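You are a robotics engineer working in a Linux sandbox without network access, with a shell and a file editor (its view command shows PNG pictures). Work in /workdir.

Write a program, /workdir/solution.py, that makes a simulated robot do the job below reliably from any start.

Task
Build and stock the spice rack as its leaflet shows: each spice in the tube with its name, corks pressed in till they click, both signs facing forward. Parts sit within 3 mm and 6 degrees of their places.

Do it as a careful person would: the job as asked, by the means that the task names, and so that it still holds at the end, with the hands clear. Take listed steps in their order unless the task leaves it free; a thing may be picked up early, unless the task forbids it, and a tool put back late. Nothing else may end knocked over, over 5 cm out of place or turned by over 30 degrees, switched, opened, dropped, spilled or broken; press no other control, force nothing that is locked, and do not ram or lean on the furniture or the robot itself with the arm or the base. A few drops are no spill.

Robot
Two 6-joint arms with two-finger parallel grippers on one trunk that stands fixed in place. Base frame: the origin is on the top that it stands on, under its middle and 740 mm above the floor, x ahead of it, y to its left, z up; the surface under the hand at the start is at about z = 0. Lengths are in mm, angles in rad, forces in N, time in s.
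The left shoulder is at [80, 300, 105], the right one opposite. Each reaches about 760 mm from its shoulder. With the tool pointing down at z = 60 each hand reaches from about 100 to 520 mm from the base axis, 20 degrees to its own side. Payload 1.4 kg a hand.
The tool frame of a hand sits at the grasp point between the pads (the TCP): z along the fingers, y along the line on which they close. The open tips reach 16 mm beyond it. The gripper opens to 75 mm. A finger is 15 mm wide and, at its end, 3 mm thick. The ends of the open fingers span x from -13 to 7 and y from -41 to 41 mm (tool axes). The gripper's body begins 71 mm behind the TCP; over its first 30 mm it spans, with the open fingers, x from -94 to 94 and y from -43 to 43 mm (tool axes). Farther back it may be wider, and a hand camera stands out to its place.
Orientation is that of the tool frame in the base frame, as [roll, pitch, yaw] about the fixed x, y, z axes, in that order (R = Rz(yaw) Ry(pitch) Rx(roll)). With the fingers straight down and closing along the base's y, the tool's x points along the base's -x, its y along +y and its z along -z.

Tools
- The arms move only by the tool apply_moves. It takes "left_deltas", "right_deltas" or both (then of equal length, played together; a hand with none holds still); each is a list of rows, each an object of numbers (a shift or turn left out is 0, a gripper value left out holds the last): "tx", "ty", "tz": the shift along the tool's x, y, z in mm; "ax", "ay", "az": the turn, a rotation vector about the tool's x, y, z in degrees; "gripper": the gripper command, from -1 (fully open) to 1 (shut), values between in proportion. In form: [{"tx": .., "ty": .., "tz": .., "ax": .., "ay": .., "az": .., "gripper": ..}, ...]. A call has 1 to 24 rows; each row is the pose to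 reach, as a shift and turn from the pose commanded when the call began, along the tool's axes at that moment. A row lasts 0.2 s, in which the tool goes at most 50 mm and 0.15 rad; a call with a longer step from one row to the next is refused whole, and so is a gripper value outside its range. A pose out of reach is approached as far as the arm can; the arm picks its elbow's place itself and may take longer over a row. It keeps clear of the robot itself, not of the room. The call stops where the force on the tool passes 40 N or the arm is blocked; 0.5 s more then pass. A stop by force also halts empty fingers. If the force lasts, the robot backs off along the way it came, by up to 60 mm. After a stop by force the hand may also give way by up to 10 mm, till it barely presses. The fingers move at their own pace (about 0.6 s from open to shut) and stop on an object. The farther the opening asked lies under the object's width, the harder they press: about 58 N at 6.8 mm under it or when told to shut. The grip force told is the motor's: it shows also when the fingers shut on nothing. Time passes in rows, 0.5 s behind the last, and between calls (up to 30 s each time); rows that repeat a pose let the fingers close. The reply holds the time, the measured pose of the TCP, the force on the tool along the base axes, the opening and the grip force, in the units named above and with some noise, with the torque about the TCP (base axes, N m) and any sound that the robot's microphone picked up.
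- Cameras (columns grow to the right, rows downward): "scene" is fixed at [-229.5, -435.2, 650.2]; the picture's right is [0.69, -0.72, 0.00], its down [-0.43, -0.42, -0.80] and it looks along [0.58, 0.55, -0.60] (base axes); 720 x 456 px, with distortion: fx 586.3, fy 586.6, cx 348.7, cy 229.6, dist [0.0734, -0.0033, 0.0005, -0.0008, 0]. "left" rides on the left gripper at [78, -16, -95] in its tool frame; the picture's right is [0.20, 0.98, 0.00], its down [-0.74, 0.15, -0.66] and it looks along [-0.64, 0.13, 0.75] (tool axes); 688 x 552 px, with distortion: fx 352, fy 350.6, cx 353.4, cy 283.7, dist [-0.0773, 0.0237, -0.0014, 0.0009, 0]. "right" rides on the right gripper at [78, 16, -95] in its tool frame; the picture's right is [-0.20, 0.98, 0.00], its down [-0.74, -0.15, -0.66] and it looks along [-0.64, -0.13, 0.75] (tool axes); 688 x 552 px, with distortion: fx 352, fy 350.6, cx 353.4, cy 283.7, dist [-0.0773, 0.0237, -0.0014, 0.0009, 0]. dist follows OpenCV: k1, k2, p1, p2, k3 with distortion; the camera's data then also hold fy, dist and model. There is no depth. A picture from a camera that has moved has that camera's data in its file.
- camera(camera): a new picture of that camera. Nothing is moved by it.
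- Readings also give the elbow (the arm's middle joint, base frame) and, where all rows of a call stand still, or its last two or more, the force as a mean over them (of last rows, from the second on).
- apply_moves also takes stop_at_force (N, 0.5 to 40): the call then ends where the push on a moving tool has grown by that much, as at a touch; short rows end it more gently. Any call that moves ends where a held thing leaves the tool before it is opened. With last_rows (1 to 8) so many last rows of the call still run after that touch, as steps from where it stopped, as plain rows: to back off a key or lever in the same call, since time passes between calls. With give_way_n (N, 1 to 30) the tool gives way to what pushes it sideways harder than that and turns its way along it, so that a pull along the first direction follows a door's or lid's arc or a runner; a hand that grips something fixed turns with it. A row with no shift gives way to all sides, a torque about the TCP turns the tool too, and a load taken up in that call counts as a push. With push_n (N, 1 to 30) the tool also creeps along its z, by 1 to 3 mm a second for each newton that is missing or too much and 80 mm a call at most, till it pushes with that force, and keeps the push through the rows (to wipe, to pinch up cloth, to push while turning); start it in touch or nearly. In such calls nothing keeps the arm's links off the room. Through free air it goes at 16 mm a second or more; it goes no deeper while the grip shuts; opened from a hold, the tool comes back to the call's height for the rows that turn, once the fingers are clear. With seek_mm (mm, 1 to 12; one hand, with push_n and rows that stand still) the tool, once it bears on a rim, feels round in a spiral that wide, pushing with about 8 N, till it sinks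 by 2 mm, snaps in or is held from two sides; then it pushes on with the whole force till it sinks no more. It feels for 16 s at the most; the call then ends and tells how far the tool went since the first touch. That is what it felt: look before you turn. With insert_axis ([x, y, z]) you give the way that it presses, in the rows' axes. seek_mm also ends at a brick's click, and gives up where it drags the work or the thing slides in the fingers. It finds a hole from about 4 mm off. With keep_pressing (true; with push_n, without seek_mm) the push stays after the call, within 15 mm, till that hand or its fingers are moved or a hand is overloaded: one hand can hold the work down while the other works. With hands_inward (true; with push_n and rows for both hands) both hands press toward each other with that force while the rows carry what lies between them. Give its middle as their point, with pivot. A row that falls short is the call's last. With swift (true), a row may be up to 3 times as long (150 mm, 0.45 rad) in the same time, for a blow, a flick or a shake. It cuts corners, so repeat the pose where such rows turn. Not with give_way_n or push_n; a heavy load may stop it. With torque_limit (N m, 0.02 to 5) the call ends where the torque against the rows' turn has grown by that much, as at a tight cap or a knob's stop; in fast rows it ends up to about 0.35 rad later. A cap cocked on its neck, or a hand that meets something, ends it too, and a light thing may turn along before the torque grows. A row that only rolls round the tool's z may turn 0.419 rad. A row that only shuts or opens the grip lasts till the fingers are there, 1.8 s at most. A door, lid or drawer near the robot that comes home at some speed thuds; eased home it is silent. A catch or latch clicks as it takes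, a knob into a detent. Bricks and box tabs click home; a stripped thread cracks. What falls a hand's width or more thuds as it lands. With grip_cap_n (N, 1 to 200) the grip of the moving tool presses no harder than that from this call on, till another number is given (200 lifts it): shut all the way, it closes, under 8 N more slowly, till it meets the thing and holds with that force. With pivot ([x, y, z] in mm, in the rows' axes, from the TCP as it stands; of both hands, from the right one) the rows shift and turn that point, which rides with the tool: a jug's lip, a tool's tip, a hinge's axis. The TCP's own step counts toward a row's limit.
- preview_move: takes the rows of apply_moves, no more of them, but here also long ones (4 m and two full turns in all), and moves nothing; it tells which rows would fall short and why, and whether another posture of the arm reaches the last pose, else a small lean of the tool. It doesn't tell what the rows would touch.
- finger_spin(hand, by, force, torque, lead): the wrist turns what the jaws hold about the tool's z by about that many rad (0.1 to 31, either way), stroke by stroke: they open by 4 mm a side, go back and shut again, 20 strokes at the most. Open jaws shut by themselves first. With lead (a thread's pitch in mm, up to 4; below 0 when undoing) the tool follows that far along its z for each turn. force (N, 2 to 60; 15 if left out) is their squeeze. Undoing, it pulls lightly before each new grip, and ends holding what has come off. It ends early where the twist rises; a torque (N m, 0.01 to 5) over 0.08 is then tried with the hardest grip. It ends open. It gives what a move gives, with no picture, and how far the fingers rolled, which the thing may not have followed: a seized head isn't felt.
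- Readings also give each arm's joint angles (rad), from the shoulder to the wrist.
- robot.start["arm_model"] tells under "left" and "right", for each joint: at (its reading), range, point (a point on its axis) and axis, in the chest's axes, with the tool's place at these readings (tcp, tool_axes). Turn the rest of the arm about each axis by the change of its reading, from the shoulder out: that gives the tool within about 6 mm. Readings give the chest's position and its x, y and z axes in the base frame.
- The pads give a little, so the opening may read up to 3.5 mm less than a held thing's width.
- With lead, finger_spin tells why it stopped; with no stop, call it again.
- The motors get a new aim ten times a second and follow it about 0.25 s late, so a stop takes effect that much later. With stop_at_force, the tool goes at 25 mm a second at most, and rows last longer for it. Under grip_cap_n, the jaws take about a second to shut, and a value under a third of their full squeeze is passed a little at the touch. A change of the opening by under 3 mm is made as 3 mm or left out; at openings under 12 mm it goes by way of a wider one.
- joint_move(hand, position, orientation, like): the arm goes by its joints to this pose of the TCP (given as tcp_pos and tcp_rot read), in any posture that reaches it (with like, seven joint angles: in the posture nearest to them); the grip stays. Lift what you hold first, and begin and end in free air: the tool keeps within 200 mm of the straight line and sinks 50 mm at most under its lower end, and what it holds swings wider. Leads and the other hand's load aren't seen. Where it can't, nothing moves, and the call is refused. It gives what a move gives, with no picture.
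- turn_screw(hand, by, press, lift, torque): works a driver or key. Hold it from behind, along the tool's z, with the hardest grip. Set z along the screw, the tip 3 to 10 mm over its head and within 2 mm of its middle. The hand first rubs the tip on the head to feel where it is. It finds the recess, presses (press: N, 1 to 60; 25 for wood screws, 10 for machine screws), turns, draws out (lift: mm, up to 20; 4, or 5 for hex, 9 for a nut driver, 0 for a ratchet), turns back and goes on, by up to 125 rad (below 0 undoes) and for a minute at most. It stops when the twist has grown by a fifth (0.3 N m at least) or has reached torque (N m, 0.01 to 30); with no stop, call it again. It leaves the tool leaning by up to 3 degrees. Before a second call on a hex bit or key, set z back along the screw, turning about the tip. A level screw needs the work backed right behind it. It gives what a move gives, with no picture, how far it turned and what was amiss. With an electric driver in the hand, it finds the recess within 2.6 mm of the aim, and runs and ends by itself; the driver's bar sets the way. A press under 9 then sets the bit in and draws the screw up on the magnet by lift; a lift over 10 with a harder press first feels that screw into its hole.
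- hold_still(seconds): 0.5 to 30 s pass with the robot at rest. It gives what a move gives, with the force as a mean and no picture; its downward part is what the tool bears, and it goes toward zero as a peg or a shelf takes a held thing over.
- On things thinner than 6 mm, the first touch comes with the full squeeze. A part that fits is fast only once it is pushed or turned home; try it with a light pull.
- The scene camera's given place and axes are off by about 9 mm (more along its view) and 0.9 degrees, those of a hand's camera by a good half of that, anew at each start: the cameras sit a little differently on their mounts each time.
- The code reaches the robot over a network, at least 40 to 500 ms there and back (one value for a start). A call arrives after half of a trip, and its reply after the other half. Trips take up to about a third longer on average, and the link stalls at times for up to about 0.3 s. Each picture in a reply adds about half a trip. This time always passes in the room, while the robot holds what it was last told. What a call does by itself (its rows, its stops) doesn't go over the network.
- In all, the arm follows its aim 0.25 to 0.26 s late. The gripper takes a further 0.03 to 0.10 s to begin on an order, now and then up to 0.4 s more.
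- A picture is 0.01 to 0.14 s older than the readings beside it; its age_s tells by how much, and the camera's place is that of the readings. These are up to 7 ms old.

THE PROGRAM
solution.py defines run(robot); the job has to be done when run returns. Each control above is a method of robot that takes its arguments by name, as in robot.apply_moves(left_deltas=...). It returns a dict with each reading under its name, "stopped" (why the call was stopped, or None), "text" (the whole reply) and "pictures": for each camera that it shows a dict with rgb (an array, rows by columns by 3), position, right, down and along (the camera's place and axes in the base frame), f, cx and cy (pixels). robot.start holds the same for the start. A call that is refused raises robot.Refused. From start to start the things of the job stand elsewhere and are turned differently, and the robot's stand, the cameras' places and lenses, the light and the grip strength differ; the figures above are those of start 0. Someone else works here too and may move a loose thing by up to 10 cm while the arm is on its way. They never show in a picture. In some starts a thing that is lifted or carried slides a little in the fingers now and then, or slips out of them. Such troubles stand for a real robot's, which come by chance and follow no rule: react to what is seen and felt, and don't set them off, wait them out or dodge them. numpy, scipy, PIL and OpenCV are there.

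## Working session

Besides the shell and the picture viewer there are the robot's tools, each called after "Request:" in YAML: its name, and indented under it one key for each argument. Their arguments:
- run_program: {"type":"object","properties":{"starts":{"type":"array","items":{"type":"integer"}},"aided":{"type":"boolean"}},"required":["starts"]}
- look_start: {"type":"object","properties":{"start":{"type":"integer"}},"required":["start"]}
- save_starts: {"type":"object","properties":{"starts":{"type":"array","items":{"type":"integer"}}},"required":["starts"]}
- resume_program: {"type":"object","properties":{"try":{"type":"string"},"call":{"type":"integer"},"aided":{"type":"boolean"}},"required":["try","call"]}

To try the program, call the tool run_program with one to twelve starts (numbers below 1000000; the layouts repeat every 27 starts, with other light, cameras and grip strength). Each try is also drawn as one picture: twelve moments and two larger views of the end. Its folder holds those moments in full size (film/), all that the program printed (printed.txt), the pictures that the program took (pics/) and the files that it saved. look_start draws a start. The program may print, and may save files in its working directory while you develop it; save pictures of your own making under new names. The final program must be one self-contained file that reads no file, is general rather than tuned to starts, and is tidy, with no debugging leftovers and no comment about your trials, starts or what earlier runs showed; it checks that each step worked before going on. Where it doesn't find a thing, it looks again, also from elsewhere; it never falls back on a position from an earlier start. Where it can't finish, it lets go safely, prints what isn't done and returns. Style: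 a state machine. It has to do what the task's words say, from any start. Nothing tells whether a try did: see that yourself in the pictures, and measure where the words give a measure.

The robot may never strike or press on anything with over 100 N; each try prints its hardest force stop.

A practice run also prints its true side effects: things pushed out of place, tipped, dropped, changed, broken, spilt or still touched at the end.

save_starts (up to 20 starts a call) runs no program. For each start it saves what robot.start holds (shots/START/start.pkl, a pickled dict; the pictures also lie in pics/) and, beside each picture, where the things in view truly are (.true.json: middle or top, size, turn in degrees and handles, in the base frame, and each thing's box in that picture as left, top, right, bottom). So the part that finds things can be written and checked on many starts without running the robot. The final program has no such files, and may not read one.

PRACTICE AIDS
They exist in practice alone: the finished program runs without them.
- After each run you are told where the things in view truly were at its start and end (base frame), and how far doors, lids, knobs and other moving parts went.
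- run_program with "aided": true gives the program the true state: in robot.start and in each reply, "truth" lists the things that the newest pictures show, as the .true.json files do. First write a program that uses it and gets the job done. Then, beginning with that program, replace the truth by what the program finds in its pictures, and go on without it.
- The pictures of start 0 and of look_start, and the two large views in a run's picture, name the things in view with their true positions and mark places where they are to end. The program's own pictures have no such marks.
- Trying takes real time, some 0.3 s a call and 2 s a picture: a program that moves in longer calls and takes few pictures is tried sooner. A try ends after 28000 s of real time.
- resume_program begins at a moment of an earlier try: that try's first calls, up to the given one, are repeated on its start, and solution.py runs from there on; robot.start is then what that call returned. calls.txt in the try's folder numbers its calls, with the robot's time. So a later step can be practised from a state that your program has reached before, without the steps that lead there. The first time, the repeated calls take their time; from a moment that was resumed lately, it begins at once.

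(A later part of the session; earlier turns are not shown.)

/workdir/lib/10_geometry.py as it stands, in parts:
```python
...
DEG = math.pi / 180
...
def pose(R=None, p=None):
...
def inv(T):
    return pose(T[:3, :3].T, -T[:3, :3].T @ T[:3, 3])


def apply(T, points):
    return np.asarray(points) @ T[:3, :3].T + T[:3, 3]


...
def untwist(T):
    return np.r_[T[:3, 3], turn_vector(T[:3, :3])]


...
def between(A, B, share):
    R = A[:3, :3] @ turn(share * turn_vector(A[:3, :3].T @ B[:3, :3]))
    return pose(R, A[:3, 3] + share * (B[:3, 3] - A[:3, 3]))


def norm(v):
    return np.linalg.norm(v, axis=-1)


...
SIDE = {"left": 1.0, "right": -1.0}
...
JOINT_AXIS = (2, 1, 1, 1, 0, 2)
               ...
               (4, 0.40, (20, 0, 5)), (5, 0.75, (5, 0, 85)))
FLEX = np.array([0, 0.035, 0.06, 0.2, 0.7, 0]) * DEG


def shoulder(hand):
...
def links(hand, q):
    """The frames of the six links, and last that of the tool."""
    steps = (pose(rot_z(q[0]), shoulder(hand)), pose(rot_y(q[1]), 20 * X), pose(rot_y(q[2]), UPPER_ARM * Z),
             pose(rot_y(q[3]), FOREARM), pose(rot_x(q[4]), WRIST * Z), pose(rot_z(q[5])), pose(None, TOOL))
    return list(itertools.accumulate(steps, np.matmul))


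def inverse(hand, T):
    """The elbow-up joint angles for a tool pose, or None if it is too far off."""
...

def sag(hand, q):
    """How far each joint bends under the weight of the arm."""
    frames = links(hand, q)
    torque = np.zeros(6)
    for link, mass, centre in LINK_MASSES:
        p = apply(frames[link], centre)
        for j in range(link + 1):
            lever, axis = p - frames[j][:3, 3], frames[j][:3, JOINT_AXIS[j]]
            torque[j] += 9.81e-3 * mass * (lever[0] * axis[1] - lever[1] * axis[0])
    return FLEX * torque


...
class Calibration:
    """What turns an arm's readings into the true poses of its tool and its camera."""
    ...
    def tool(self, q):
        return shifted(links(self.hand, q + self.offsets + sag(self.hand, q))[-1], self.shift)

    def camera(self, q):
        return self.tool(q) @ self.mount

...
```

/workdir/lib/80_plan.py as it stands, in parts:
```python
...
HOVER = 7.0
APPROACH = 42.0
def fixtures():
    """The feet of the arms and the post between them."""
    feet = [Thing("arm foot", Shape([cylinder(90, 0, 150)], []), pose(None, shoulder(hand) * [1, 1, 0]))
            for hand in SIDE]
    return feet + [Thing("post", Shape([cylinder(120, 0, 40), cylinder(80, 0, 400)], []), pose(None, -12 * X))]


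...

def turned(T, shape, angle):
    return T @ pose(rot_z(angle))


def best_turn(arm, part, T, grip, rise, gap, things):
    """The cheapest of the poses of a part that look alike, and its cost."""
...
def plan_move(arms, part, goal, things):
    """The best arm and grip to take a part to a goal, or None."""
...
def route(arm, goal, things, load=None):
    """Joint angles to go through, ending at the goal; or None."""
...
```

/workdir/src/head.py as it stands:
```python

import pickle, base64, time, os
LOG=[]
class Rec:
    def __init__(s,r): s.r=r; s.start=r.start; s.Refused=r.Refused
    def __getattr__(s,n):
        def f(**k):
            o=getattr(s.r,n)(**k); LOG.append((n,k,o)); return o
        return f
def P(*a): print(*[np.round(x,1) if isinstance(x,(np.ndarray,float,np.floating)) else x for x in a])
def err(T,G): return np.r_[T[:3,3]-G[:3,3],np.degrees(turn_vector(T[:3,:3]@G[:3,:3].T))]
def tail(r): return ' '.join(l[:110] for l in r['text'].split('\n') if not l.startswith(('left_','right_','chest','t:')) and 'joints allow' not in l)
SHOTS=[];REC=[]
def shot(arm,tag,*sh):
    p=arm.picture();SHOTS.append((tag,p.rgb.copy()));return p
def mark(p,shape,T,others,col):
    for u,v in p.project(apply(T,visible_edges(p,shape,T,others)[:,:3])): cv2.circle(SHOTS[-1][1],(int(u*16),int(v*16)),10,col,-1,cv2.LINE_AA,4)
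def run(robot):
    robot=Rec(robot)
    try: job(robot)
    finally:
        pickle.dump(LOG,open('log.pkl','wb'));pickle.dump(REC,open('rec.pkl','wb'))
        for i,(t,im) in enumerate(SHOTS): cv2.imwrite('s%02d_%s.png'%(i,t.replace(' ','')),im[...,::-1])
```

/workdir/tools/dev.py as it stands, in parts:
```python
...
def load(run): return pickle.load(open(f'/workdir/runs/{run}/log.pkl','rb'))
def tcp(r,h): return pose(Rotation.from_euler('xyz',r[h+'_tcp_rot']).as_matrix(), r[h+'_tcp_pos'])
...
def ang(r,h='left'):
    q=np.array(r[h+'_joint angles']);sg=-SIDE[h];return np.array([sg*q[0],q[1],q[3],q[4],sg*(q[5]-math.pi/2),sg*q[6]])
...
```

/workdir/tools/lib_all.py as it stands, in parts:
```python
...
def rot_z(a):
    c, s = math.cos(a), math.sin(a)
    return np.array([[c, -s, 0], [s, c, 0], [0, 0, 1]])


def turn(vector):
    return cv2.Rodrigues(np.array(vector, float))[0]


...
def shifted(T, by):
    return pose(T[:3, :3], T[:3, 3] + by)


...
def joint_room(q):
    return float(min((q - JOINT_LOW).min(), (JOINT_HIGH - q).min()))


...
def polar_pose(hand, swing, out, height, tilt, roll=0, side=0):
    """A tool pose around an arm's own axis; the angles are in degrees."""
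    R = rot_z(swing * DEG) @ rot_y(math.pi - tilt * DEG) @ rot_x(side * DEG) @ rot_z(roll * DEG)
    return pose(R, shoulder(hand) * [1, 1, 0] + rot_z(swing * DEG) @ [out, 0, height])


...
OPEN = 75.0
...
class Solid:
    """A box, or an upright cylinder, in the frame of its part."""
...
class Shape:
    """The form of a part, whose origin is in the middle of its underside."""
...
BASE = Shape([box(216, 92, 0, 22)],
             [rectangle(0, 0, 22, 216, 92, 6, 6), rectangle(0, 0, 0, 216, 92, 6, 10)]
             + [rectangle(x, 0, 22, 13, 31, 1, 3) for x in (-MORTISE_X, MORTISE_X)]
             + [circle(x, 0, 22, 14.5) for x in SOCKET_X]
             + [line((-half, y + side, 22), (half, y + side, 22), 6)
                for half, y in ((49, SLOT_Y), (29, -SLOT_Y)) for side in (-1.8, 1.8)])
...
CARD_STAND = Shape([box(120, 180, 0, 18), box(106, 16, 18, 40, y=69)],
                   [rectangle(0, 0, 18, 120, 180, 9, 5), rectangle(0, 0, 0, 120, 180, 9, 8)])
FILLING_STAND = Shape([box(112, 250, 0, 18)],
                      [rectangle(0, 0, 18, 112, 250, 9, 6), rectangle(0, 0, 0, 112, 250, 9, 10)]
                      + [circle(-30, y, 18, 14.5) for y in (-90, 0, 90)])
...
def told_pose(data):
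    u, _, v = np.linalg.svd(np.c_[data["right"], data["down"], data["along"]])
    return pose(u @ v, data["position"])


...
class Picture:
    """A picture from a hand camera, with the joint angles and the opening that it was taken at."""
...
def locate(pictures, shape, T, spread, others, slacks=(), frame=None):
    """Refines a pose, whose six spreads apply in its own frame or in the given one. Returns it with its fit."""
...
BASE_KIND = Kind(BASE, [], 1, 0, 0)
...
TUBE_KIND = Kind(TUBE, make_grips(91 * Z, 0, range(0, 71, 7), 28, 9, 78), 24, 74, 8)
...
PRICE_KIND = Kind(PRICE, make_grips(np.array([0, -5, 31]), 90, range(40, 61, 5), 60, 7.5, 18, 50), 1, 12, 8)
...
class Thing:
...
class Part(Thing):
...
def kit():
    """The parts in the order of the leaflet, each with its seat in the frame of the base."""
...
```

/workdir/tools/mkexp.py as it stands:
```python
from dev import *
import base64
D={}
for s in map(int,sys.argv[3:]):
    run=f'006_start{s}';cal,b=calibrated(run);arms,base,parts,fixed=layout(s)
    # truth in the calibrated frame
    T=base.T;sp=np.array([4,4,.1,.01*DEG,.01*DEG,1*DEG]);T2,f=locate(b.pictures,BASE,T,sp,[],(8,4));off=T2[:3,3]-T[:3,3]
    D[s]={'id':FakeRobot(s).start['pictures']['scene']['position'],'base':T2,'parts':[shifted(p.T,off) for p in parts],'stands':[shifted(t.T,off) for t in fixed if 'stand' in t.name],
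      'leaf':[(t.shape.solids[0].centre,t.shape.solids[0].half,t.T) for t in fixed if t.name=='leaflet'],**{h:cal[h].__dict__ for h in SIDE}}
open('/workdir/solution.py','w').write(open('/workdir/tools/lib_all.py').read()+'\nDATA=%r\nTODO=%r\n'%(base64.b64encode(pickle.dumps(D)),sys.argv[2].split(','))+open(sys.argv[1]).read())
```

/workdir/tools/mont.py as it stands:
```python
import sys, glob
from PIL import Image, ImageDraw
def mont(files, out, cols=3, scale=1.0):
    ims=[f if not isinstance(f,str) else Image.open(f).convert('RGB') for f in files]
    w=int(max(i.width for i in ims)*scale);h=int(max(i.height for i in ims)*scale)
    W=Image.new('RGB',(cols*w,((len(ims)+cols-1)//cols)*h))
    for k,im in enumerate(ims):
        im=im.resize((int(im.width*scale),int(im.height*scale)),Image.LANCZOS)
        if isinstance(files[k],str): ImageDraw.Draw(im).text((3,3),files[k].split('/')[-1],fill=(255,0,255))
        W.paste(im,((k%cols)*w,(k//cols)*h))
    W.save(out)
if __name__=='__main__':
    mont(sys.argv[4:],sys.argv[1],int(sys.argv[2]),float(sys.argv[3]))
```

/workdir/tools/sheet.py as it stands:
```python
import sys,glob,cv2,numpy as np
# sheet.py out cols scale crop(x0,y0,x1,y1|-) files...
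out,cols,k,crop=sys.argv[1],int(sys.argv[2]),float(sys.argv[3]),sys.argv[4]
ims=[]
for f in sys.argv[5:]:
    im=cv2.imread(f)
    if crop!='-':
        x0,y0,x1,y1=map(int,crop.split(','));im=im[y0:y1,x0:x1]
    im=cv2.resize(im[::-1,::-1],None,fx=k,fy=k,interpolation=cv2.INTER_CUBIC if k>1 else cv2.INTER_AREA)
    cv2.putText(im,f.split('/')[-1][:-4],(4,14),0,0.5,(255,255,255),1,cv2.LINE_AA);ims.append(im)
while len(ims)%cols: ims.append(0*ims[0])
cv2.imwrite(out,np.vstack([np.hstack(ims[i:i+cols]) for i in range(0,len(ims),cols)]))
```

```bash
cd /workdir
python - <<'E'
import re
s=open('lib/10_geometry.py').read()
s=s.replace('''def sag(hand, q):''','''def jacobian(hand, q, point):
    """How a point that rides on the tool moves with each joint, in mm a rad."""
    frames = links(hand, q)
    p = apply(frames[-1], point)
    return np.array([np.cross(frame[:3, axis], p - frame[:3, 3]) for frame, axis in zip(frames, JOINT_AXIS)]).T


def sag(hand, q):''')
s=s.replace('''FLEX = np.array([0, 0.035, 0.06, 0.2, 0.7, 0]) * DEG
''','''FLEX = np.array([0, 0.035, 0.06, 0.2, 0.7, 0]) * DEG
STIFFNESS = np.array([80, 80, 80, 10, 10, 10]) * 1000.0
''')
open('lib/10_geometry.py','w').write(s)
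E
cat > lib/70_arm.py <<'E'

# ---------------------------------------------------------------------------------------------
# An arm
# ---------------------------------------------------------------------------------------------

MOST_ROWS = 24
SHAKE = np.array([0.6, 1, -1, 0.7, -0.7, 0.6]) * DEG
ORIGIN = np.zeros(3)


class Trouble(Exception):
    """A step didn't work."""


def floats(values):
    return [float(v) for v in values]


class Arm:
    """Moves an arm to true poses. q holds its joint readings and aim the joint angles that it was last told."""

    def __init__(self, robot, hand):
        self.robot, self.hand = robot, hand
        self.signs = np.array([-SIDE[hand], 1, 1, 1, -SIDE[hand], -SIDE[hand]])
        self.note(robot.start)
        self.aim = self.q
        self.bias = np.zeros(6)
        self.anchored = False
        self.calibration = Calibration(hand, inv(self.flange(self.q)) @ told_pose(robot.start["pictures"][hand]))

    def note(self, reply):
        self.q = (np.delete(reply[f"{self.hand}_joint angles"], 2) - [0, 0, 0, 0, math.pi / 2, 0]) * self.signs
        self.q = inverse(self.hand, pose(Rotation.from_euler("xyz", reply[f"{self.hand}_tcp_rot"]).as_matrix(),
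                                         reply[f"{self.hand}_tcp_pos"]))
        self.gap = reply[f"{self.hand}_finger_gap"]
        return reply

    def flange(self, q):
        return links(self.hand, q)[-1]

    @property
    def T(self):
        return self.calibration.tool(self.q)

    def angles(self, T):
        q = self.calibration.angles(T)
        if q is None:
            raise Trouble(f"a pose is out of the {self.hand} arm's reach")
        return q

    def anchor(self):
        """Tells the arm to stay where it is, so that its command is known exactly."""
        T = self.flange(self.q)
        like = np.insert(self.q * self.signs + [0, 0, 0, 0, math.pi / 2, 0], 2, 0)
        aim = self.q
        try:
            reply = self.robot.joint_move(hand=self.hand, position=floats(T[:3, 3]), like=floats(like),
                                          orientation=floats(Rotation.from_matrix(T[:3, :3]).as_euler("xyz")))
        except self.robot.Refused:
            return
        self.note(reply)
        self.aim, self.anchored = aim, not reply["stopped"]

    def rows(self, aims):
        back = inv(self.flange(self.aim))
        return [dict(zip(("tx", "ty", "tz", "ax", "ay", "az"), floats(untwist(back @ self.flange(q)) / [1, 1, 1, DEG, DEG, DEG])))
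                for q in aims]

    def play(self, aims, grip=None, **options):
        """Plays one row for each set of joint angles. Returns why it was stopped, or None."""
        for first in range(0, len(aims), MOST_ROWS):
            some = aims[first:first + MOST_ROWS]
            rows = self.rows(some)
            if grip is not None:
                rows[0]["gripper"] = float(grip)
            reply = self.note(self.robot.apply_moves(**{f"{self.hand}_deltas": rows}, **options))
            self.aim = some[-1]
            if reply["stopped"]:
                self.aim, self.anchored = self.q, False
                return reply["stopped"]
        return None

    def follow(self, way, pace=1.0, **options):
        """Goes through joint angles, starting and ending gently."""
        way = np.array([self.aim, *way])
        fine = np.vstack([way[:1]] + [np.linspace(a, b, 9)[1:] for a, b in zip(way, way[1:])])
        steps = [untwist(inv(self.flange(a)) @ self.flange(b)) for a, b in zip(fine, fine[1:])]
        along = np.r_[0, np.cumsum([max(norm(s[:3]) / 45, norm(s[3:]) / 0.135, 1e-6) for s in steps])] / pace
        n = math.ceil(along[-1]) + 2
        speed = np.minimum(1, np.minimum(np.arange(n) + 1, n - np.arange(n)) / 3)
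        marks = np.cumsum(speed) / speed.sum() * along[-1]
        return self.play(np.array([np.interp(marks, along, joint) for joint in fine.T]).T, **options)

    def line_to(self, T, count):
        """So many joint aims along the straight line to a pose."""
        here = self.calibration.tool(self.aim - self.bias)
        return np.array([self.angles(between(here, T, (k + 1) / count)) + self.bias for k in range(count)])

    def slide(self, T, pace=0.25, **options):
        return self.follow(self.line_to(T, 2 + int(norm(T[:3, 3] - self.T[:3, 3]) / 15)), pace, **options)

    def ease(self, T, rows=8, shake=1.2, force=ORIGIN, point=ORIGIN):
        """Goes straight to a pose in so many rows, with a fading shake that frees the joints from their friction.

        With a force, the aims lie as far beyond the pose as makes a point on the tool press with that force.
        """
        aims = np.linspace(self.aim, self.angles(T) + self.bias + self.deflection(force, point), rows + 1)[1:]
        k = np.arange(MOST_ROWS)
        aims = aims[np.minimum(k, rows - 1)] + (shake * (-1) ** k * (1 - k / k[-1]))[:, None] * SHAKE
        return self.play(aims)

    def settle(self, T, point=ORIGIN, tolerance=0.5, tries=3):
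        """Brings a point on the tool to where T has it, in free air, and learns the arm's bias on the way."""
        for _ in range(tries):
            stopped = self.ease(T)
            if stopped or norm((apply(T, point) - apply(self.T, point)) * [1, 1, 0.5]) < tolerance:
                return stopped
            self.bias = self.bias + 0.6 * (self.aim - self.q - self.bias)
            self.bias = np.clip(self.bias, -1.5 * DEG, 1.5 * DEG)
        return None

    def deflection(self, force, point):
        return force @ jacobian(self.hand, self.q, point) / STIFFNESS

    def push(self, point=ORIGIN):
        """The force with which a point on the tool presses, from how far the joints are held back."""
        return np.linalg.lstsq((jacobian(self.hand, self.q, point) / STIFFNESS).T, self.aim - self.bias - self.q, rcond=None)[0]

    def open_to(self, gap, **options):
        return self.play([self.aim], grip=1 - 2 * gap / OPEN, **options)

    def picture(self):
        return Picture(self.robot.camera(camera=self.hand)["pictures"][self.hand], self.calibration, self.gap)
E
tools/py - <<'E'
from dev import *
L=load('009_start23');E=[];E2=[]
for n,k,r in L:
    q=ang(r);T=tcp(r,'left');E.append(untwist(inv(links('left',q)[-1])@T)*[1,1,1,57.3,57.3,57.3])
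E=np.array(E);print(E.mean(0),E.std(0));print(L[5][2]['left_joint angles'],L[5][2]['left_tcp_rot'],L[5][2]['left_tcp_pos'])
# repeated readings at rest (right arm)
print(np.array([r['right_tcp_pos'] for n,k,r in L[20:60]]).std(0),np.degrees(np.array([r['right_joint angles'] for n,k,r in L[20:60]]).std(0)))
E
```

```text
[ 0.    0.02 -0.03  0.    0.   -0.01] [0.29 0.2  0.21 0.05 0.07 0.06]
[0.445, -0.028, 0.0, 1.607, 1.122, 1.557, -0.014] [-3.133, 0.44, 2.681] [348.5, 160.6, 190.5]
[0.02 0.05 0.05] [0. 0. 0. 0. 0. 0. 0.]
```

```bash
cd /workdir && python - <<'E'
s=open('lib/70_arm.py').read()
s=s.replace('''        self.q = (np.delete(reply[f"{self.hand}_joint angles"], 2) - [0, 0, 0, 0, math.pi / 2, 0]) * self.signs
''','')
open('lib/70_arm.py','w').write(s)
s=open('lib/80_plan.py').read()
s=s.replace('''def turned(T, shape, angle):
    return T @ pose(rot_z(angle))


''','')
open('lib/80_plan.py','w').write(s)
E
cat > src/e3.py <<'E'
def travel(arm,T,things,load=None):
    way=route(arm,arm.angles(T),things,load)
    if way is None: raise Trouble('no route')
    s=arm.follow([q+arm.bias for q in way],0.8)
    if s: P('travel',s)
def previews(robot):
    a=Arm(robot,'left');h='left';T=a.T;out=rot_z(a.q[0])@X
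    a.slide(pose(turn(np.cross(out,Z)*20*DEG)@T[:3,:3],T[:3,3]+100*Z-40*out));a.anchor()
    rng=np.random.default_rng(0)
    while len(REC)<260:
        q=inverse(h,polar_pose(h,rng.uniform(-120,100),rng.uniform(50,230),rng.uniform(15,130),rng.uniform(-35,40),rng.uniform(-110,110),rng.uniform(-25,25)))
        if q is None or joint_room(q)<2*DEG: continue
        try: r=robot.preview_move(left_deltas=a.rows(np.linspace(a.aim,q,7)[1:]));REC.append((q,r['text']))
        except robot.Refused as e: REC.append((q,'REFUSED '+str(e)))
    print(r.keys())
def job(robot):
    if 'start23' in os.getcwd(): return previews(robot)
    D=pickle.loads(base64.b64decode(DATA))
    key=min(D,key=lambda k:norm(D[k]['id']-robot.start['pictures']['scene']['position']));D=D[key]
    arms=[Arm(robot,h) for h in SIDE]
    for a in arms: a.calibration.__dict__.update(D[a.hand])
    parts=kit();base=Part('base',BASE_KIND);base.T=D['base']
    for p,T in zip(parts,D['parts']): p.T=T
    fixed=fixtures()+[Thing('card stand',CARD_STAND,D['stands'][0]),Thing('filling stand',FILLING_STAND,D['stands'][1])]+[Thing('leaflet',Shape([Solid(c,h,False)],[]),T) for c,h,T in D['leaf']]+[base]
    for a in arms:
        T=a.T;out=rot_z(a.q[0])@X
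        a.slide(pose(turn(np.cross(out,Z)*20*DEG)@T[:3,:3],T[:3,3]+100*Z-40*out),.6);a.anchor()
        a.follow([a.angles(polar_pose(a.hand,50*SIDE[a.hand],220,260,35))])
    last=None
    for part in parts:
        if part.name not in TODO: continue
        oth=fixed+[q for q in parts if q is not part]
        plan=plan_move(arms,part,base.T@part.seat,oth)
        if plan is None: P(part.name,'NO PLAN');continue
        arm,g=plan.arm,plan.grip;P('==',part.name,arm.hand,round(math.degrees(math.acos(-g.tool[2,2]))),len(LOG))
        if last and last is not arm: travel(last,polar_pose(last.hand,50*SIDE[last.hand],220,260,35),oth+[part])
        last=arm;sym=inv(base.T@part.seat)@plan.goal
        arm.open_to(g.opening);travel(arm,shifted(plan.start@g.tool,APPROACH*Z),oth+[part])
        p=shot(arm,part.name+' pre')
        T,f=locate([p],part.shape,plan.start,np.array([3,3,.7,.7*DEG,.7*DEG,0 if part.shape.round else 1.5*DEG]),oth,(8,4));mark(p,part.shape,T,oth,(0,255,0))
        G=T@g.tool;arm.slide(shifted(G,APPROACH*Z));arm.slide(shifted(G,3*Z));arm.settle(G,tolerance=1.0)
        cap=10 if part.kind is PRICE_KIND else 200
        arm.open_to(0,grip_cap_n=cap);arm.play([arm.aim]*2);held=inv(arm.T)@T;gap=arm.gap
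        held[1,3]-=(held@g.tool)[1,3]
        s=arm.slide(shifted(G,APPROACH*Z),.15)
        if s or arm.gap<g.width-4: P('lift',s,arm.gap);return
        p=shot(arm,part.name+' lift');tool=p.T@inv(arm.calibration.mount);hs=np.array([2.5,.6,2.5,.7*DEG,3*DEG,.7*DEG])
        T,f1=locate([p],part.shape,tool@held,hs,[],(6,3),tool);mark(p,part.shape,T,[],(0,255,0));P('seen',round(f.support,2),'gap',gap,'in hand',round(f1.support,2),err(inv(tool)@T,held));held=inv(tool)@T
        goal=base.T@part.seat@sym;hover=shifted(goal,(part.kind.entry+HOVER)*Z)
        travel(arm,hover@inv(held),oth,apply(held,part.shape.cloud))
        def look(tag):
            nonlocal held,goal
            p=shot(arm,part.name+' '+tag);tool=p.T@inv(arm.calibration.mount)
            T,f=locate([p],part.shape,tool@held,hs,[],(6,3),tool);mark(p,part.shape,T,[],(0,255,0));d=err(inv(tool)@T,held);held=inv(tool)@T;part.T=T
            B,f2=locate([p],BASE,base.T,np.array([2,2,1,.3*DEG,.3*DEG,.5*DEG]),parts,(6,3));mark(p,BASE,B,parts,(0,255,255));goal=B@part.seat@sym
            P(' ',tag,round(f.support,2),d,'base',round(f2.support,2),'off',np.r_[(inv(B)@T)[:3,3]-part.seat[:3,3],err(inv(B)@T,part.seat@sym)[3:]]);base.T=B
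        look('hover');e=part.kind.entry;tip=held[:3,3]
        if part.kind.push:
            for k in range(4):
                arm.settle(shifted(goal,(e+3)*Z)@inv(held),tip);a=err(arm.T@held,goal)[:3]
                arm.ease(shifted(goal,(e-5)*Z)@inv(held),16);b=err(arm.T@held,goal)[:3];P('  try',a,b,'F',arm.push(tip))
                if b[2]<e-2.5: break
                look('stuck')
            else: return
            if part.kind is TUBE_KIND:
                arm.slide(shifted(goal,19*Z)@inv(held),.1);arm.ease(shifted(goal,9*Z)@inv(held),16);P('  socket',err(arm.T@held,goal)[:3],arm.push(tip))
            arm.ease(shifted(goal,-2*Z)@inv(held),12);P('  down',err(arm.T@held,goal)[:3],arm.push(tip))
            for F in (6,12,20,28):
                if F>part.kind.push+4: break
                G=arm.T;arm.ease(G,10,.6,-F*Z,tip);P('  press',F,err(arm.T@held,goal),arm.push(tip),tail(LOG[-1][2]))
            arm.ease(arm.T,8,.6);look('seated')
        else:
            arm.settle(shifted(goal,(e+3)*Z)@inv(held),tip);s=arm.slide(goal@inv(held),.15);P('down',err(arm.T@held,goal),s)
        arm.open_to(min(OPEN,g.width+12));t=tail(LOG[-1][2]);part.T=base.T@part.seat
        arm.slide(shifted(arm.T,(APPROACH if part.kind is not PRICE_KIND else 20)*Z),.15)
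        p=shot(arm,part.name+' after');T,f=locate([p],part.shape,part.T,np.array([1.5,1.5,3,1*DEG,1*DEG,0]),[base]+[q for q in parts if q is not part],(6,3));mark(p,part.shape,T,[],(0,255,0));P('  after',round(f.support,2),err(T,part.T),t)
E
sed -i "s|+open(sys.argv\[1\]).read()|+open('/workdir/src/head.py').read()+open(sys.argv[1]).read()|" tools/mkexp.py
tools/py tools/mkexp.py src/e3.py "upright 1,upright 2,rail,red tube,cinnamon,cork 1,header sign,price sign" 2 9 13
```

```text
(no output)
```

Request:
run_program:
  starts: [2,13,23]

```text
start 2: the program ran to its end; ended at 578 s after 199 calls; force stops 0; side effects: none; picture: runs/010_start2/film.png
truly, at the start (base frame, mm): rack base middle [398.0, 189.0, 11.0], turned -75.0 degrees; top rail middle [238.0, 64.0, 6.0], turned -95.0 degrees; rack upright middle [374.0, 1.0, 42.0], turned -87.0 degrees; rack upright middle [377.0, -55.0, 42.0], turned -87.0 degrees; red-labelled tube middle [261.0, 277.0, 53.0], turned -27.0 degrees; long cinnamon bark middle [427.0, 349.0, 45.0], turned -90.0 degrees; blue-labelled tube middle [458.0, 455.0, 53.0], turned -74.0 degrees; vanilla pod bundle middle [337.0, 349.0, 47.0], turned -90.0 degrees; green-labelled tube middle [167.0, 316.0, 53.0], turned 1.0 degrees; lemongrass stalk middle [247.0, 349.0, 47.0], turned -90.0 degrees; header sign middle [450.0, -24.0, 90.0], turned -87.0 degrees; price sign middle [309.0, -30.0, 23.0], turned -87.0 degrees; cork stopper middle [139.0, -160.0, 13.0], turned 161.0 degrees; cork stopper middle [357.0, -184.0, 13.0], turned 97.0 degrees; cork stopper middle [120.0, 145.0, 13.0], turned 175.0 degrees; burr spindle middle [465.0, -250.0, 64.0], turned -90.0 degrees
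truly, at the end (base frame, mm): rack base middle [397.0, 189.0, 11.0], turned -75.0 degrees; top rail middle [397.0, 190.0, 76.0], turned -75.0 degrees; rack upright middle [374.0, 276.0, 46.0], turned -75.0 degrees; rack upright middle [420.0, 103.0, 46.0], turned -75.0 degrees; red-labelled tube middle [383.0, 239.0, 63.0], turned -60.0 degrees; long cinnamon bark middle [382.0, 240.0, 54.0], turned -105.0 degrees; blue-labelled tube middle [458.0, 455.0, 53.0], turned -74.0 degrees; vanilla pod bundle middle [337.0, 349.0, 47.0], turned -90.0 degrees; green-labelled tube middle [167.0, 316.0, 53.0], turned 1.0 degrees; lemongrass stalk middle [247.0, 349.0, 47.0], turned -90.0 degrees; header sign middle [437.0, 201.0, 95.0], turned -75.0 degrees; price sign middle [364.0, 180.0, 28.0], turned -75.0 degrees; cork stopper middle [383.0, 239.0, 117.0], turned -137.0 degrees; cork stopper middle [357.0, -184.0, 13.0], turned 97.0 degrees; cork stopper middle [120.0, 145.0, 13.0], turned 175.0 degrees; filling stand middle [337.0, 380.0, 9.0], turned -90.0 degrees
[-0.   0.3  9.2] [ 0.  -0.  -0.1]
  down [ 0.9 -0.2  2.1] [ 0.5 -0.  -2.2]
  press 6 [ 0.4 -1.1  1.4 -0.2 -0.5  0. ] [-0.1  0.1 -5.6] 
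  press 12 [-1.  -2.   0.5 -0.5 -0.3 -0. ] [ -0.1   0.1 -11.6] 
  seated 0.4 [-6.3  0.5  0.9 -0.2 -3.5  0.1] base 0.7 off [ 4.   6.1  4.1  3.7 -2.1 -0.1]
  after 0.6 [-0.3 -0.7  2.4 -0.1  0.   0. ] 
== cinnamon left 21 102
seen 0.8 gap 10.9 in hand 0.9 [-0.2  0.4  0.3 -0.1  0.4  0. ]
  hover 0.9 [-0.  -0.   0.5  0.1  0.6 -0. ] base 0.8 off [-0.00e+00 -1.60e+00  1.13e+02 -8.00e-01  1.00e-01 -2.00e-01]
down [0.  0.5 0.8 0.1 0.3 0.1] None
  after 0.0 [ 0.  0.  0. -0.  0.  0.] 
== cork 1 left 14 121
seen 0.5 gap 28.1 in hand 0.7 [-0.8  0.3 -4.9 -0.   2.2 -0. ]
  hover 0.8 [ 1.   0.1 -0.7  0.1  0.8 -0. ] base 0.6 off [ 1.2 -2.3 16.1 -0.9  0.7 -0. ]
  try [-0.1  0.1 13.2] [ 0.1 -0.2  6.1] F [ 0.1  0.1 -0.5]
  down [ 0.4 -0.6  1.6] [ 0.5  0.1 -1.8]
  press 6 [-1.5 -1.   0.9 -0.4  0.2 -0.1] [ 0.2  0.2 -5.8] 
  press 12 [-2.8 -2.7 -0.1 -1.   0.5 -0.2] [  0.    0.4 -11.6] 
  press 20 [-3.4 -1.9 -2.  -1.   1.1  0.1] [ -0.2   0.  -19.1] heard: snap
  press 28 [-5.  -1.6 -7.9 -1.2  2.2  0.4] [ -0.8   0.2 -25.1] 
  seated 0.8 [ 0.6  0.  -0.6  0.   2.8 -0. ] base 0.6 off [-0.3  0.3  0.1 -3.1  0.3  0.2]
  after 0.6 [-0.4  0.3  0.7 -0.2 -0.7  0. ] 
== header sign left 40 145
seen 0.7 gap 2.0 in hand 0.9 [-0.3  0.1  0.1  0.3 -0.3  0.3]
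  hover 0.8 [-0.2  0.2 -0.  -0.1 -0.1 -0. ] base 0.2 off [-1.2  0.3 22.   0.3 -0.1  0.2]
  try [-0.4  0.3 17.1] [ 1. -0. 10.] F [ 0.1 -0.1 -0.4]
  down [ 1.2 -0.9  2.4] [ 0.3 -0.3 -1.8]
  press 6 [ 0.1  0.2  1.4  0.1 -0.2 -0.1] [ 0.1 -0.1 -5.8] 
  press 12 [-1.5  1.2 -0.1  0.5  0.2 -0. ] [ -0.   -0.1 -11.7] 
  seated 0.8 [-2.2  0.7  0.9 -0.2 -0.8  0.2] base 0.8 off [ 2.3  0.9  3.   0.6 -0.7 -0.2]
  after 0.8 [ 0.1  0.2  1.1  0.9 -1.8 -0. ] 
== price sign right 50 169
seen 0.5 gap 59.7 in hand 0.9 [-1.4 -0.  -0.3  0.1 -1.1 -0. ]
  hover 0.9 [ 0.8  0.1 -1.1 -0.1 -0.1  0.1] base 0.8 off [ 4.7 -2.  18.2  0.8 -0.  -0.1]
  try [-0.9 -0.5 13. ] [ 0.7  0.1 11.5] F [ 0.5  0.5 -1.1]
  stuck 0.8 [-1.9  0.1  1.8 -0.  -1.5  0.1] base 0.8 off [-1.3  2.4 11.4  1.9 -0.   0.3]
  try [-0.7 -0.2 13.2] [ 2.7 -0.7  8.3] F [-0.1  0.1 -0. ]
  down [1.1 0.6 0.7] [ 0.2  0.3 -0.5]
  press 6 [-0.8  0.1 -1.5 -0.1  0.2  0. ] [ 0.2 -0.  -5.8] 
  press 12 [-1.6 -1.5 -4.7 -0.8  0.6  0.1] [  0.    0.  -11.5] 
  seated 0.7 [-0.2  0.1 -0.  -0.1 -0.3  0.2] base 0.7 off [ 0.8  1.8  0.3  0.3  0.  -0.2]
  after 0.9 [ 0.5 -0.3  1.1  0.1  0.4  0. ]

start 13: the program ran to its end; ended at 546 s after 175 calls; force stops 0; side effects: cinnamon cork is still touched; picture: runs/010_start13/film.png
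truly, at the start (base frame, mm): rack base middle [353.0, 95.0, 11.0], turned -93.0 degrees; top rail middle [254.0, 84.0, 6.0], turned -93.0 degrees; rack upright middle [338.0, -113.0, 42.0], turned -86.0 degrees; rack upright middle [342.0, -169.0, 42.0], turned -86.0 degrees; red-labelled tube middle [144.0, 130.0, 53.0], turned 102.0 degrees; long cinnamon bark middle [430.0, 265.0, 45.0], turned -92.0 degrees; blue-labelled tube middle [439.0, 84.0, 53.0], turned -100.0 degrees; vanilla pod bundle middle [340.0, 268.0, 47.0], turned -92.0 degrees; green-labelled tube middle [149.0, 216.0, 53.0], turned -38.0 degrees; lemongrass stalk middle [250.0, 272.0, 47.0], turned -92.0 degrees; header sign middle [413.0, -136.0, 90.0], turned -86.0 degrees; price sign middle [273.0, -146.0, 23.0], turned -86.0 degrees; cork stopper middle [149.0, -151.0, 13.0], turned 142.0 degrees; cork stopper middle [168.0, -53.0, 13.0], turned 17.0 degrees; cork stopper middle [175.0, 39.0, 13.0], turned 43.0 degrees; iron bridge middle [410.0, -315.0, 27.0], turned -90.0 degrees
truly, at the end (base frame, mm): rack base middle [352.0, 95.0, 11.0], turned -93.0 degrees; top rail middle [353.0, 95.0, 76.0], turned -93.0 degrees; rack upright middle [356.0, 185.0, 46.0], turned -93.0 degrees; rack upright middle [348.0, 5.0, 46.0], turned -93.0 degrees; red-labelled tube middle [355.0, 147.0, 63.0], turned 103.0 degrees; long cinnamon bark middle [356.0, 147.0, 54.0], turned -123.0 degrees; blue-labelled tube middle [439.0, 84.0, 53.0], turned -100.0 degrees; vanilla pod bundle middle [340.0, 268.0, 47.0], turned -92.0 degrees; green-labelled tube middle [149.0, 216.0, 53.0], turned -38.0 degrees; lemongrass stalk middle [250.0, 272.0, 47.0], turned -92.0 degrees; header sign middle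 [413.0, -136.0, 90.0], turned -86.0 degrees; price sign middle [273.0, -146.0, 23.0], turned -86.0 degrees; cork stopper middle [350.0, 149.0, 128.0], turned -168.0 degrees; cork stopper middle [168.0, -53.0, 13.0], turned 17.0 degrees; cork stopper middle [175.0, 39.0, 13.0], turned 43.0 degrees; filling stand middle [342.0, 299.0, 9.0], turned -92.0 degrees
.2  0.2  0.1]
  hover 0.7 [ 0.2 -0.3 -0.5  0.2  0.3 -0.1] base 0.6 off [-2.6  0.  19.3 -0.4  0.5  0.1]
  try [-1.6  0.1 14.6] [-0.   0.1  7.6] F [ 0.1 -0.1 -0.3]
  down [-0.3 -0.9 -0.1] [ 0.2  0.1 -1. ]
  press 6 [-0.9 -2.1 -1.  -0.4  0.3  0.2] [ 0.2  0.2 -5.6] 
  press 12 [-1.6 -2.1 -1.9 -0.3  0.4  0.2] [ -0.1   0.  -11.6] 
  seated 0.7 [-0.1  0.1 -0.2 -0.  -0.4 -0. ] base 0.7 off [ 1.8  0.3 -0.1 -0.1 -0.7  0.4]
  after 0.6 [ 0.3 -1.6 -0.7 -0.8  0.2  0. ] 
== red tube left 21 83
seen 0.6 gap 26.1 in hand 0.5 [-1.6 -0.2 -4.9  0.   1.9  0. ]
  hover 0.5 [-1.1  1.1  1.9 -0.5 -0.9  0.2] base 0.8 off [ 1.2  2.6 78.2  0.8  0.5 -0.3]
  try [ 0.3  0.4 76.7] [-0.3 -0.6 75.4] F [ 0.9 -0.3 -3.3]
  stuck 0.5 [ 0.1  0.6  0.9 -0.2 -0.9  0.1] base 0.7 off [-0.7  0.7 74.6  1.7 -0.8 -0. ]
  try [ 0.2  1.  75.5] [ 0.5 -1.2 73.9] F [ 0.6 -0.2 -2.4]
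  stuck 0.4 [ 0.6 -0.2 -1.7  0.1  0.3 -0. ] base 0.7 off [ 0.4 -0.8 76.3  0.3 -0.3 -0.1]
  try [-0.3 -0.2 78.3] [ 0.4 -1.2 75.6] F [ 0.9 -0.4 -3.3]
  stuck 0.5 [-0.4  0.   0.   0.1 -0.8 -0. ] base 0.8 off [ 1.6  0.8 76.4  1.4 -1.   0. ]
  try [-0.2 -0.7 77.1] [ 2.  -1.1 68.5] F [-0.3  0.1  0.5]
  socket [ 3.1 -1.   9.8] [-0.3  0.1  0. ]
  down [ 3.5 -1.2  4.2] [ 0.7 -0.2 -3. ]
  press 6 [ 2.7 -1.1  3.6 -0.5 -0.6  0.2] [ 0.   0.  -5.8] 
  press 12 [ 1.  -1.5  2.6 -0.5 -0.2  0.2] [  0.    0.1 -11.6] 
  seated 0.4 [-2.9 -1.1  3.5  0.4 -2.5 -0.1] base 0.6 off [ 4.   7.   2.6  2.6 -2.3 -0.1]
  after 0.6 [-0.   0.3  1.7 -0.2  0.4 -0. ] 
== cinnamon left 21 126
seen 0.8 gap 11.1 in hand 0.9 [-0.8  0.1  0.3  0.1  0.1 -0. ]
  hover 0.9 [ 0.1  0.   0.2 -0.1  0.3  0.1] base 0.9 off [ -0.5   2.2 113.6  -0.4   0.6   0.8]
down [1.1 0.1 1.4 0.1 0.2 0.2] None
  after 0.0 [ 0.  0.  0. -0. -0. -0.] 
== cork 1 left 14 143
seen 0.4 gap 28.2 in hand 0.6 [-2.3  0.7 -2.5 -0.2 -1.6  0. ]
  hover 0.6 [-0.3  0.2  0.2 -0.  -0.2 -0. ] base 0.7 off [ 3.7  0.8 14.7 -0.1  0.4 -0.3]
  try [-0.7 -0.9 13.5] [0.3 0.9 7.9] F [ 0.3 -0.1 -1.5]
  stuck 0.5 [ 0.7  0.  -0.5  0.1  3.  -0. ] base 0.7 off [-1.9  0.3  8.6 -2.5  1.2  0.2]
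  try [ 0.4  0.8 13.3] [ 0.9 -0.2  8.8] F [ 0.4 -0.2 -1.9]
  stuck 0.7 [ 0.8  0.5 -0.9 -0.   0.3 -0. ] base 0.7 off [-1.1  0.9 10.1  0.2 -0.   0.1]
  try [-0.2 -0.4 13.1] [-0.1  0.7  9.9] F [ 0.4 -0.3 -2.5]
  stuck 0.6 [-0.1  0.1  0.1  0.  -0.2 -0. ] base 0.6 off [ 0.1  0.2 10.1  0.9 -0.4 -0.2]
  try [-0.2  0.3 13.7] [ 0.1 -0.3  9.7] F [ 0.5 -0.2 -2.4]
  stuck 0.6 [ 0.2  0.  -0.2 -0.   0.1 -0. ] base 0.7 off [-0.4  0.3 10.2  0.5 -0.2  0.1]

start 23: the program ran to its end; ended at 85 s after 262 calls; force stops 0; side effects: none; picture: runs/010_start23/film.png
truly, at the start (base frame, mm): rack base middle [398.0, 364.0, 11.0], turned -94.0 degrees; top rail middle [156.0, 431.0, 6.0], turned 3.0 degrees; rack upright middle [363.0, 186.0, 42.0], turned -100.0 degrees; rack upright middle [354.0, 131.0, 42.0], turned -100.0 degrees; red-labelled tube middle [112.0, 498.0, 53.0], turned -172.0 degrees; long cinnamon bark middle [427.0, 549.0, 45.0], turned -90.0 degrees; blue-labelled tube middle [390.0, 658.0, 53.0], turned -83.0 degrees; vanilla pod bundle middle [337.0, 549.0, 47.0], turned -90.0 degrees; green-labelled tube middle [139.0, 549.0, 53.0], turned -28.0 degrees; lemongrass stalk middle [247.0, 549.0, 47.0], turned -90.0 degrees; header sign middle [431.0, 146.0, 90.0], turned -100.0 degrees; price sign middle [292.0, 170.0, 23.0], turned -100.0 degrees; cork stopper middle [221.0, 215.0, 13.0], turned 61.0 degrees; cork stopper middle [517.0, 109.0, 13.0], turned -15.0 degrees; cork stopper middle [190.0, 367.0, 13.0], turned -165.0 degrees; steel crank middle [367.0, -381.0, 9.0], turned -90.0 degrees
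truly, at the end (base frame, mm): rack base middle [398.0, 364.0, 11.0], turned -94.0 degrees; top rail middle [156.0, 431.0, 6.0], turned 3.0 degrees; rack upright middle [363.0, 186.0, 42.0], turned -100.0 degrees; rack upright middle [354.0, 131.0, 42.0], turned -100.0 degrees; red-labelled tube middle [112.0, 498.0, 53.0], turned -172.0 degrees; long cinnamon bark middle [427.0, 549.0, 45.0], turned -90.0 degrees; blue-labelled tube middle [390.0, 658.0, 53.0], turned -83.0 degrees; vanilla pod bundle middle [337.0, 549.0, 47.0], turned -90.0 degrees; green-labelled tube middle [139.0, 549.0, 53.0], turned -28.0 degrees; lemongrass stalk middle [247.0, 549.0, 47.0], turned -90.0 degrees; header sign middle [431.0, 146.0, 90.0], turned -100.0 degrees; price sign middle [292.0, 170.0, 23.0], turned -100.0 degrees; cork stopper middle [221.0, 215.0, 13.0], turned 61.0 degrees; cork stopper middle [517.0, 109.0, 13.0], turned -15.0 degrees; cork stopper middle [190.0, 367.0, 13.0], turned -165.0 degrees; steel crank middle [367.0, -381.0, 9.0], turned -90.0 degrees
dict_keys(['stopped', 'text', 'left hand would fall short', 'pictures'])
```

```bash
cd /workdir
head -38 runs/010_start2/printed.txt | cut -c1-170; ls runs/010_start2/s*.png runs/010_start13/s*.png | xargs -n1 basename | tr '\n' ' '
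```

```text
== upright 1 left 28 6
seen 0.7 gap 10.9 in hand 0.7 [-0.6  0.4 -0.5 -0.2  0.   0. ]
  hover 0.6 [ 0.9 -0.  -1.2  0.1  1.1  0. ] base 0.8 off [ 1.4 -3.4 18.  -1.   0.2  0.1]
  try [-1.2  0.2 13.4] [ 0.2 -0.2  6.4] F [ 0.1  0.1 -0.2]
  down [ 0.7 -0.   0.1] [ 0.6  0.  -1.4]
  press 6 [-0.3 -1.3 -0.7 -0.4 -0.   0. ] [-0.   0.3 -5.7] 
  press 12 [-1.9 -2.6 -1.5 -0.7  0.3 -0.2] [  0.1   0.2 -11.9] 
  seated 0.6 [-1.2  0.2  0.4  0.1 -0.7  0. ] base 0.8 off [ 0.2  1.4  0.5  1.  -0.4 -0.1]
  after 0.6 [ 0.7  0.6 -0.8 -0.2  0.5  0. ] 
== upright 2 left 28 30
seen 0.7 gap 10.9 in hand 0.7 [-1.4  0.2 -0.4 -0.1 -0.2  0.2]
  hover 0.7 [ 0.8  0.1 -0.8 -0.2  1.2 -0.3] base 0.8 off [ 0.9 -1.8 20.8 -0.6  0.   0.3]
  try [ 0.3 -0.2 12.9] [ 0.4 -0.2  6.1] F [ 0.  0. -0.]
  down [ 0.3 -0.6  0. ] [ 0.4  0.  -0.8]
  press 6 [-1.1 -1.4 -0.9 -0.5  0.3 -0. ] [ 0.2  0.3 -5.7] 
  press 12 [-2.1 -2.1 -2.1 -0.8  0.8 -0.1] [  0.1   0.2 -11.6] 
  seated 0.7 [ 0.4  0.  -0.2 -0.1  0.3 -0.1] base 0.8 off [ 0.5 -0.3 -0.  -0.9 -0.7  0.3]
  after 0.7 [ 0.   0.4 -0.9  0.   0.2 -0. ] 
== rail left 7 55
seen 0.8 gap 47.2 in hand 0.8 [ 1.   0.  -1.   0.2  0.3  0. ]
  hover 0.8 [ 0.6 -0.2  4.6  0.2 -0.2 -0. ] base 0.7 off [-0.8  0.2 16.7  0.  -0.2  0.5]
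  try [-0.2  0.2 14.3] [-0.1 -0.6  7.8] F [ 0.2  0.1 -0.4]
  down [-0.4  0.6 -0.3] [ 0.   0.  -0.7]
  press 6 [-1.6 -1.5 -1.  -0.3 -0.1 -0.2] [ 0.   0.2 -5.7] 
  press 12 [-2.1 -1.7 -1.9 -0.5  0.1 -0.1] [  0.    0.1 -11.6] 
  seated 0.8 [-0.   0.1  0.  -0.   0.2  0. ] base 0.7 off [ 0.6 -0.8 -0.3  0.  -0.2  0.1]
  after 0.8 [-0.7 -0.7 -0.5 -0.2 -0.4  0. ] 
== red tube left 21 78
seen 0.7 gap 26.1 in hand 0.6 [ 0.3 -0.9 -3.3  0.6  0.7 -0.2]
  hover 0.8 [-0.2 -0.1  2.  -0.  -1.5  0. ] base 0.8 off [-1.1 -1.  79.4  1.2 -0.5  0.2]
  try [-0.4 -0.1 77.1] [-0.5 -0.1 69.9] F [ 0.1 -0.  -0.5]
  socket [-0.   0.3  9.2] [ 0.  -0.  -0.1]
  down [ 0.9 -0.2  2.1] [ 0.5 -0.  -2.2]
  press 6 [ 0.4 -1.1  1.4 -0.2 -0.5  0. ] [-0.1  0.1 -5.6] 
  press 12 [-1.  -2.   0.5 -0.5 -0.3 -0. ] [ -0.1   0.1 -11.6] 
  seated 0.4 [-6.3  0.5  0.9 -0.2 -3.5  0.1] base 0.7 off [ 4.   6.1  4.1  3.7 -2.1 -0.1]
  after 0.6 [-0.3 -0.7  2.4 -0.1  0.   0. ] 
== cinnamon left 21 102
s00_upright1pre.png s01_upright1lift.png s02_upright1hover.png s03_upright1seated.png s04_upright1after.png s05_upright2pre.png s06_upright2lift.png s07_upright2hover.png s08_upright2seated.png s09_upright2after.png s10_railpre.png s11_raillift.png s12_railhover.png s13_railseated.png s14_railafter.png s15_redtubepre.png s16_redtubelift.png s17_redtubehover.png s18_redtubestuck.png s19_redtubestuck.png s20_redtubestuck.png s21_redtubeseated.png s22_redtubeafter.png s23_cinnamonpre.png s24_cinnamonlift.png s25_cinnamonhover.png s26_cinnamonafter.png s27_cork1pre.png s28_cork1lift.png s29_cork1hover.png s30_cork1stuck.png s31_cork1stuck.png s32_cork1stuck.png s33_cork1stuck.png s00_upright1pre.png s01_upright1lift.png s02_upright1hover.png s03_upright1seated.png s04_upright1after.png s05_upright2pre.png s06_upright2lift.png s07_upright2hover.png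 s08_upright2seated.png s09_upright2after.png s10_railpre.png s11_raillift.png s12_railhover.png s13_railseated.png s14_railafter.png s15_redtubepre.png s16_redtubelift.png s17_redtubehover.png s18_redtubeseated.png s19_redtubeafter.png s20_cinnamonpre.png s21_cinnamonlift.png s22_cinnamonhover.png s23_cinnamonafter.png s24_cork1pre.png s25_cork1lift.png s26_cork1hover.png s27_cork1seated.png s28_cork1after.png s29_headersignpre.png s30_headersignlift.png s31_headersignhover.png s32_headersignseated.png s33_headersignafter.png s34_pricesignpre.png s35_pricesignlift.png s36_pricesignhover.png s37_pricesignstuck.png s38_pricesignseated.png s39_pricesignafter.png 
```

```bash
cd /workdir && python tools/sheet.py view/a.png 4 1.1 170,60,540,440 runs/010_start2/s*redtube{pre,lift,hover,after}.png runs/010_start2/s*cork1{pre,lift,hover,after}.png
```

```text
(no output)
```

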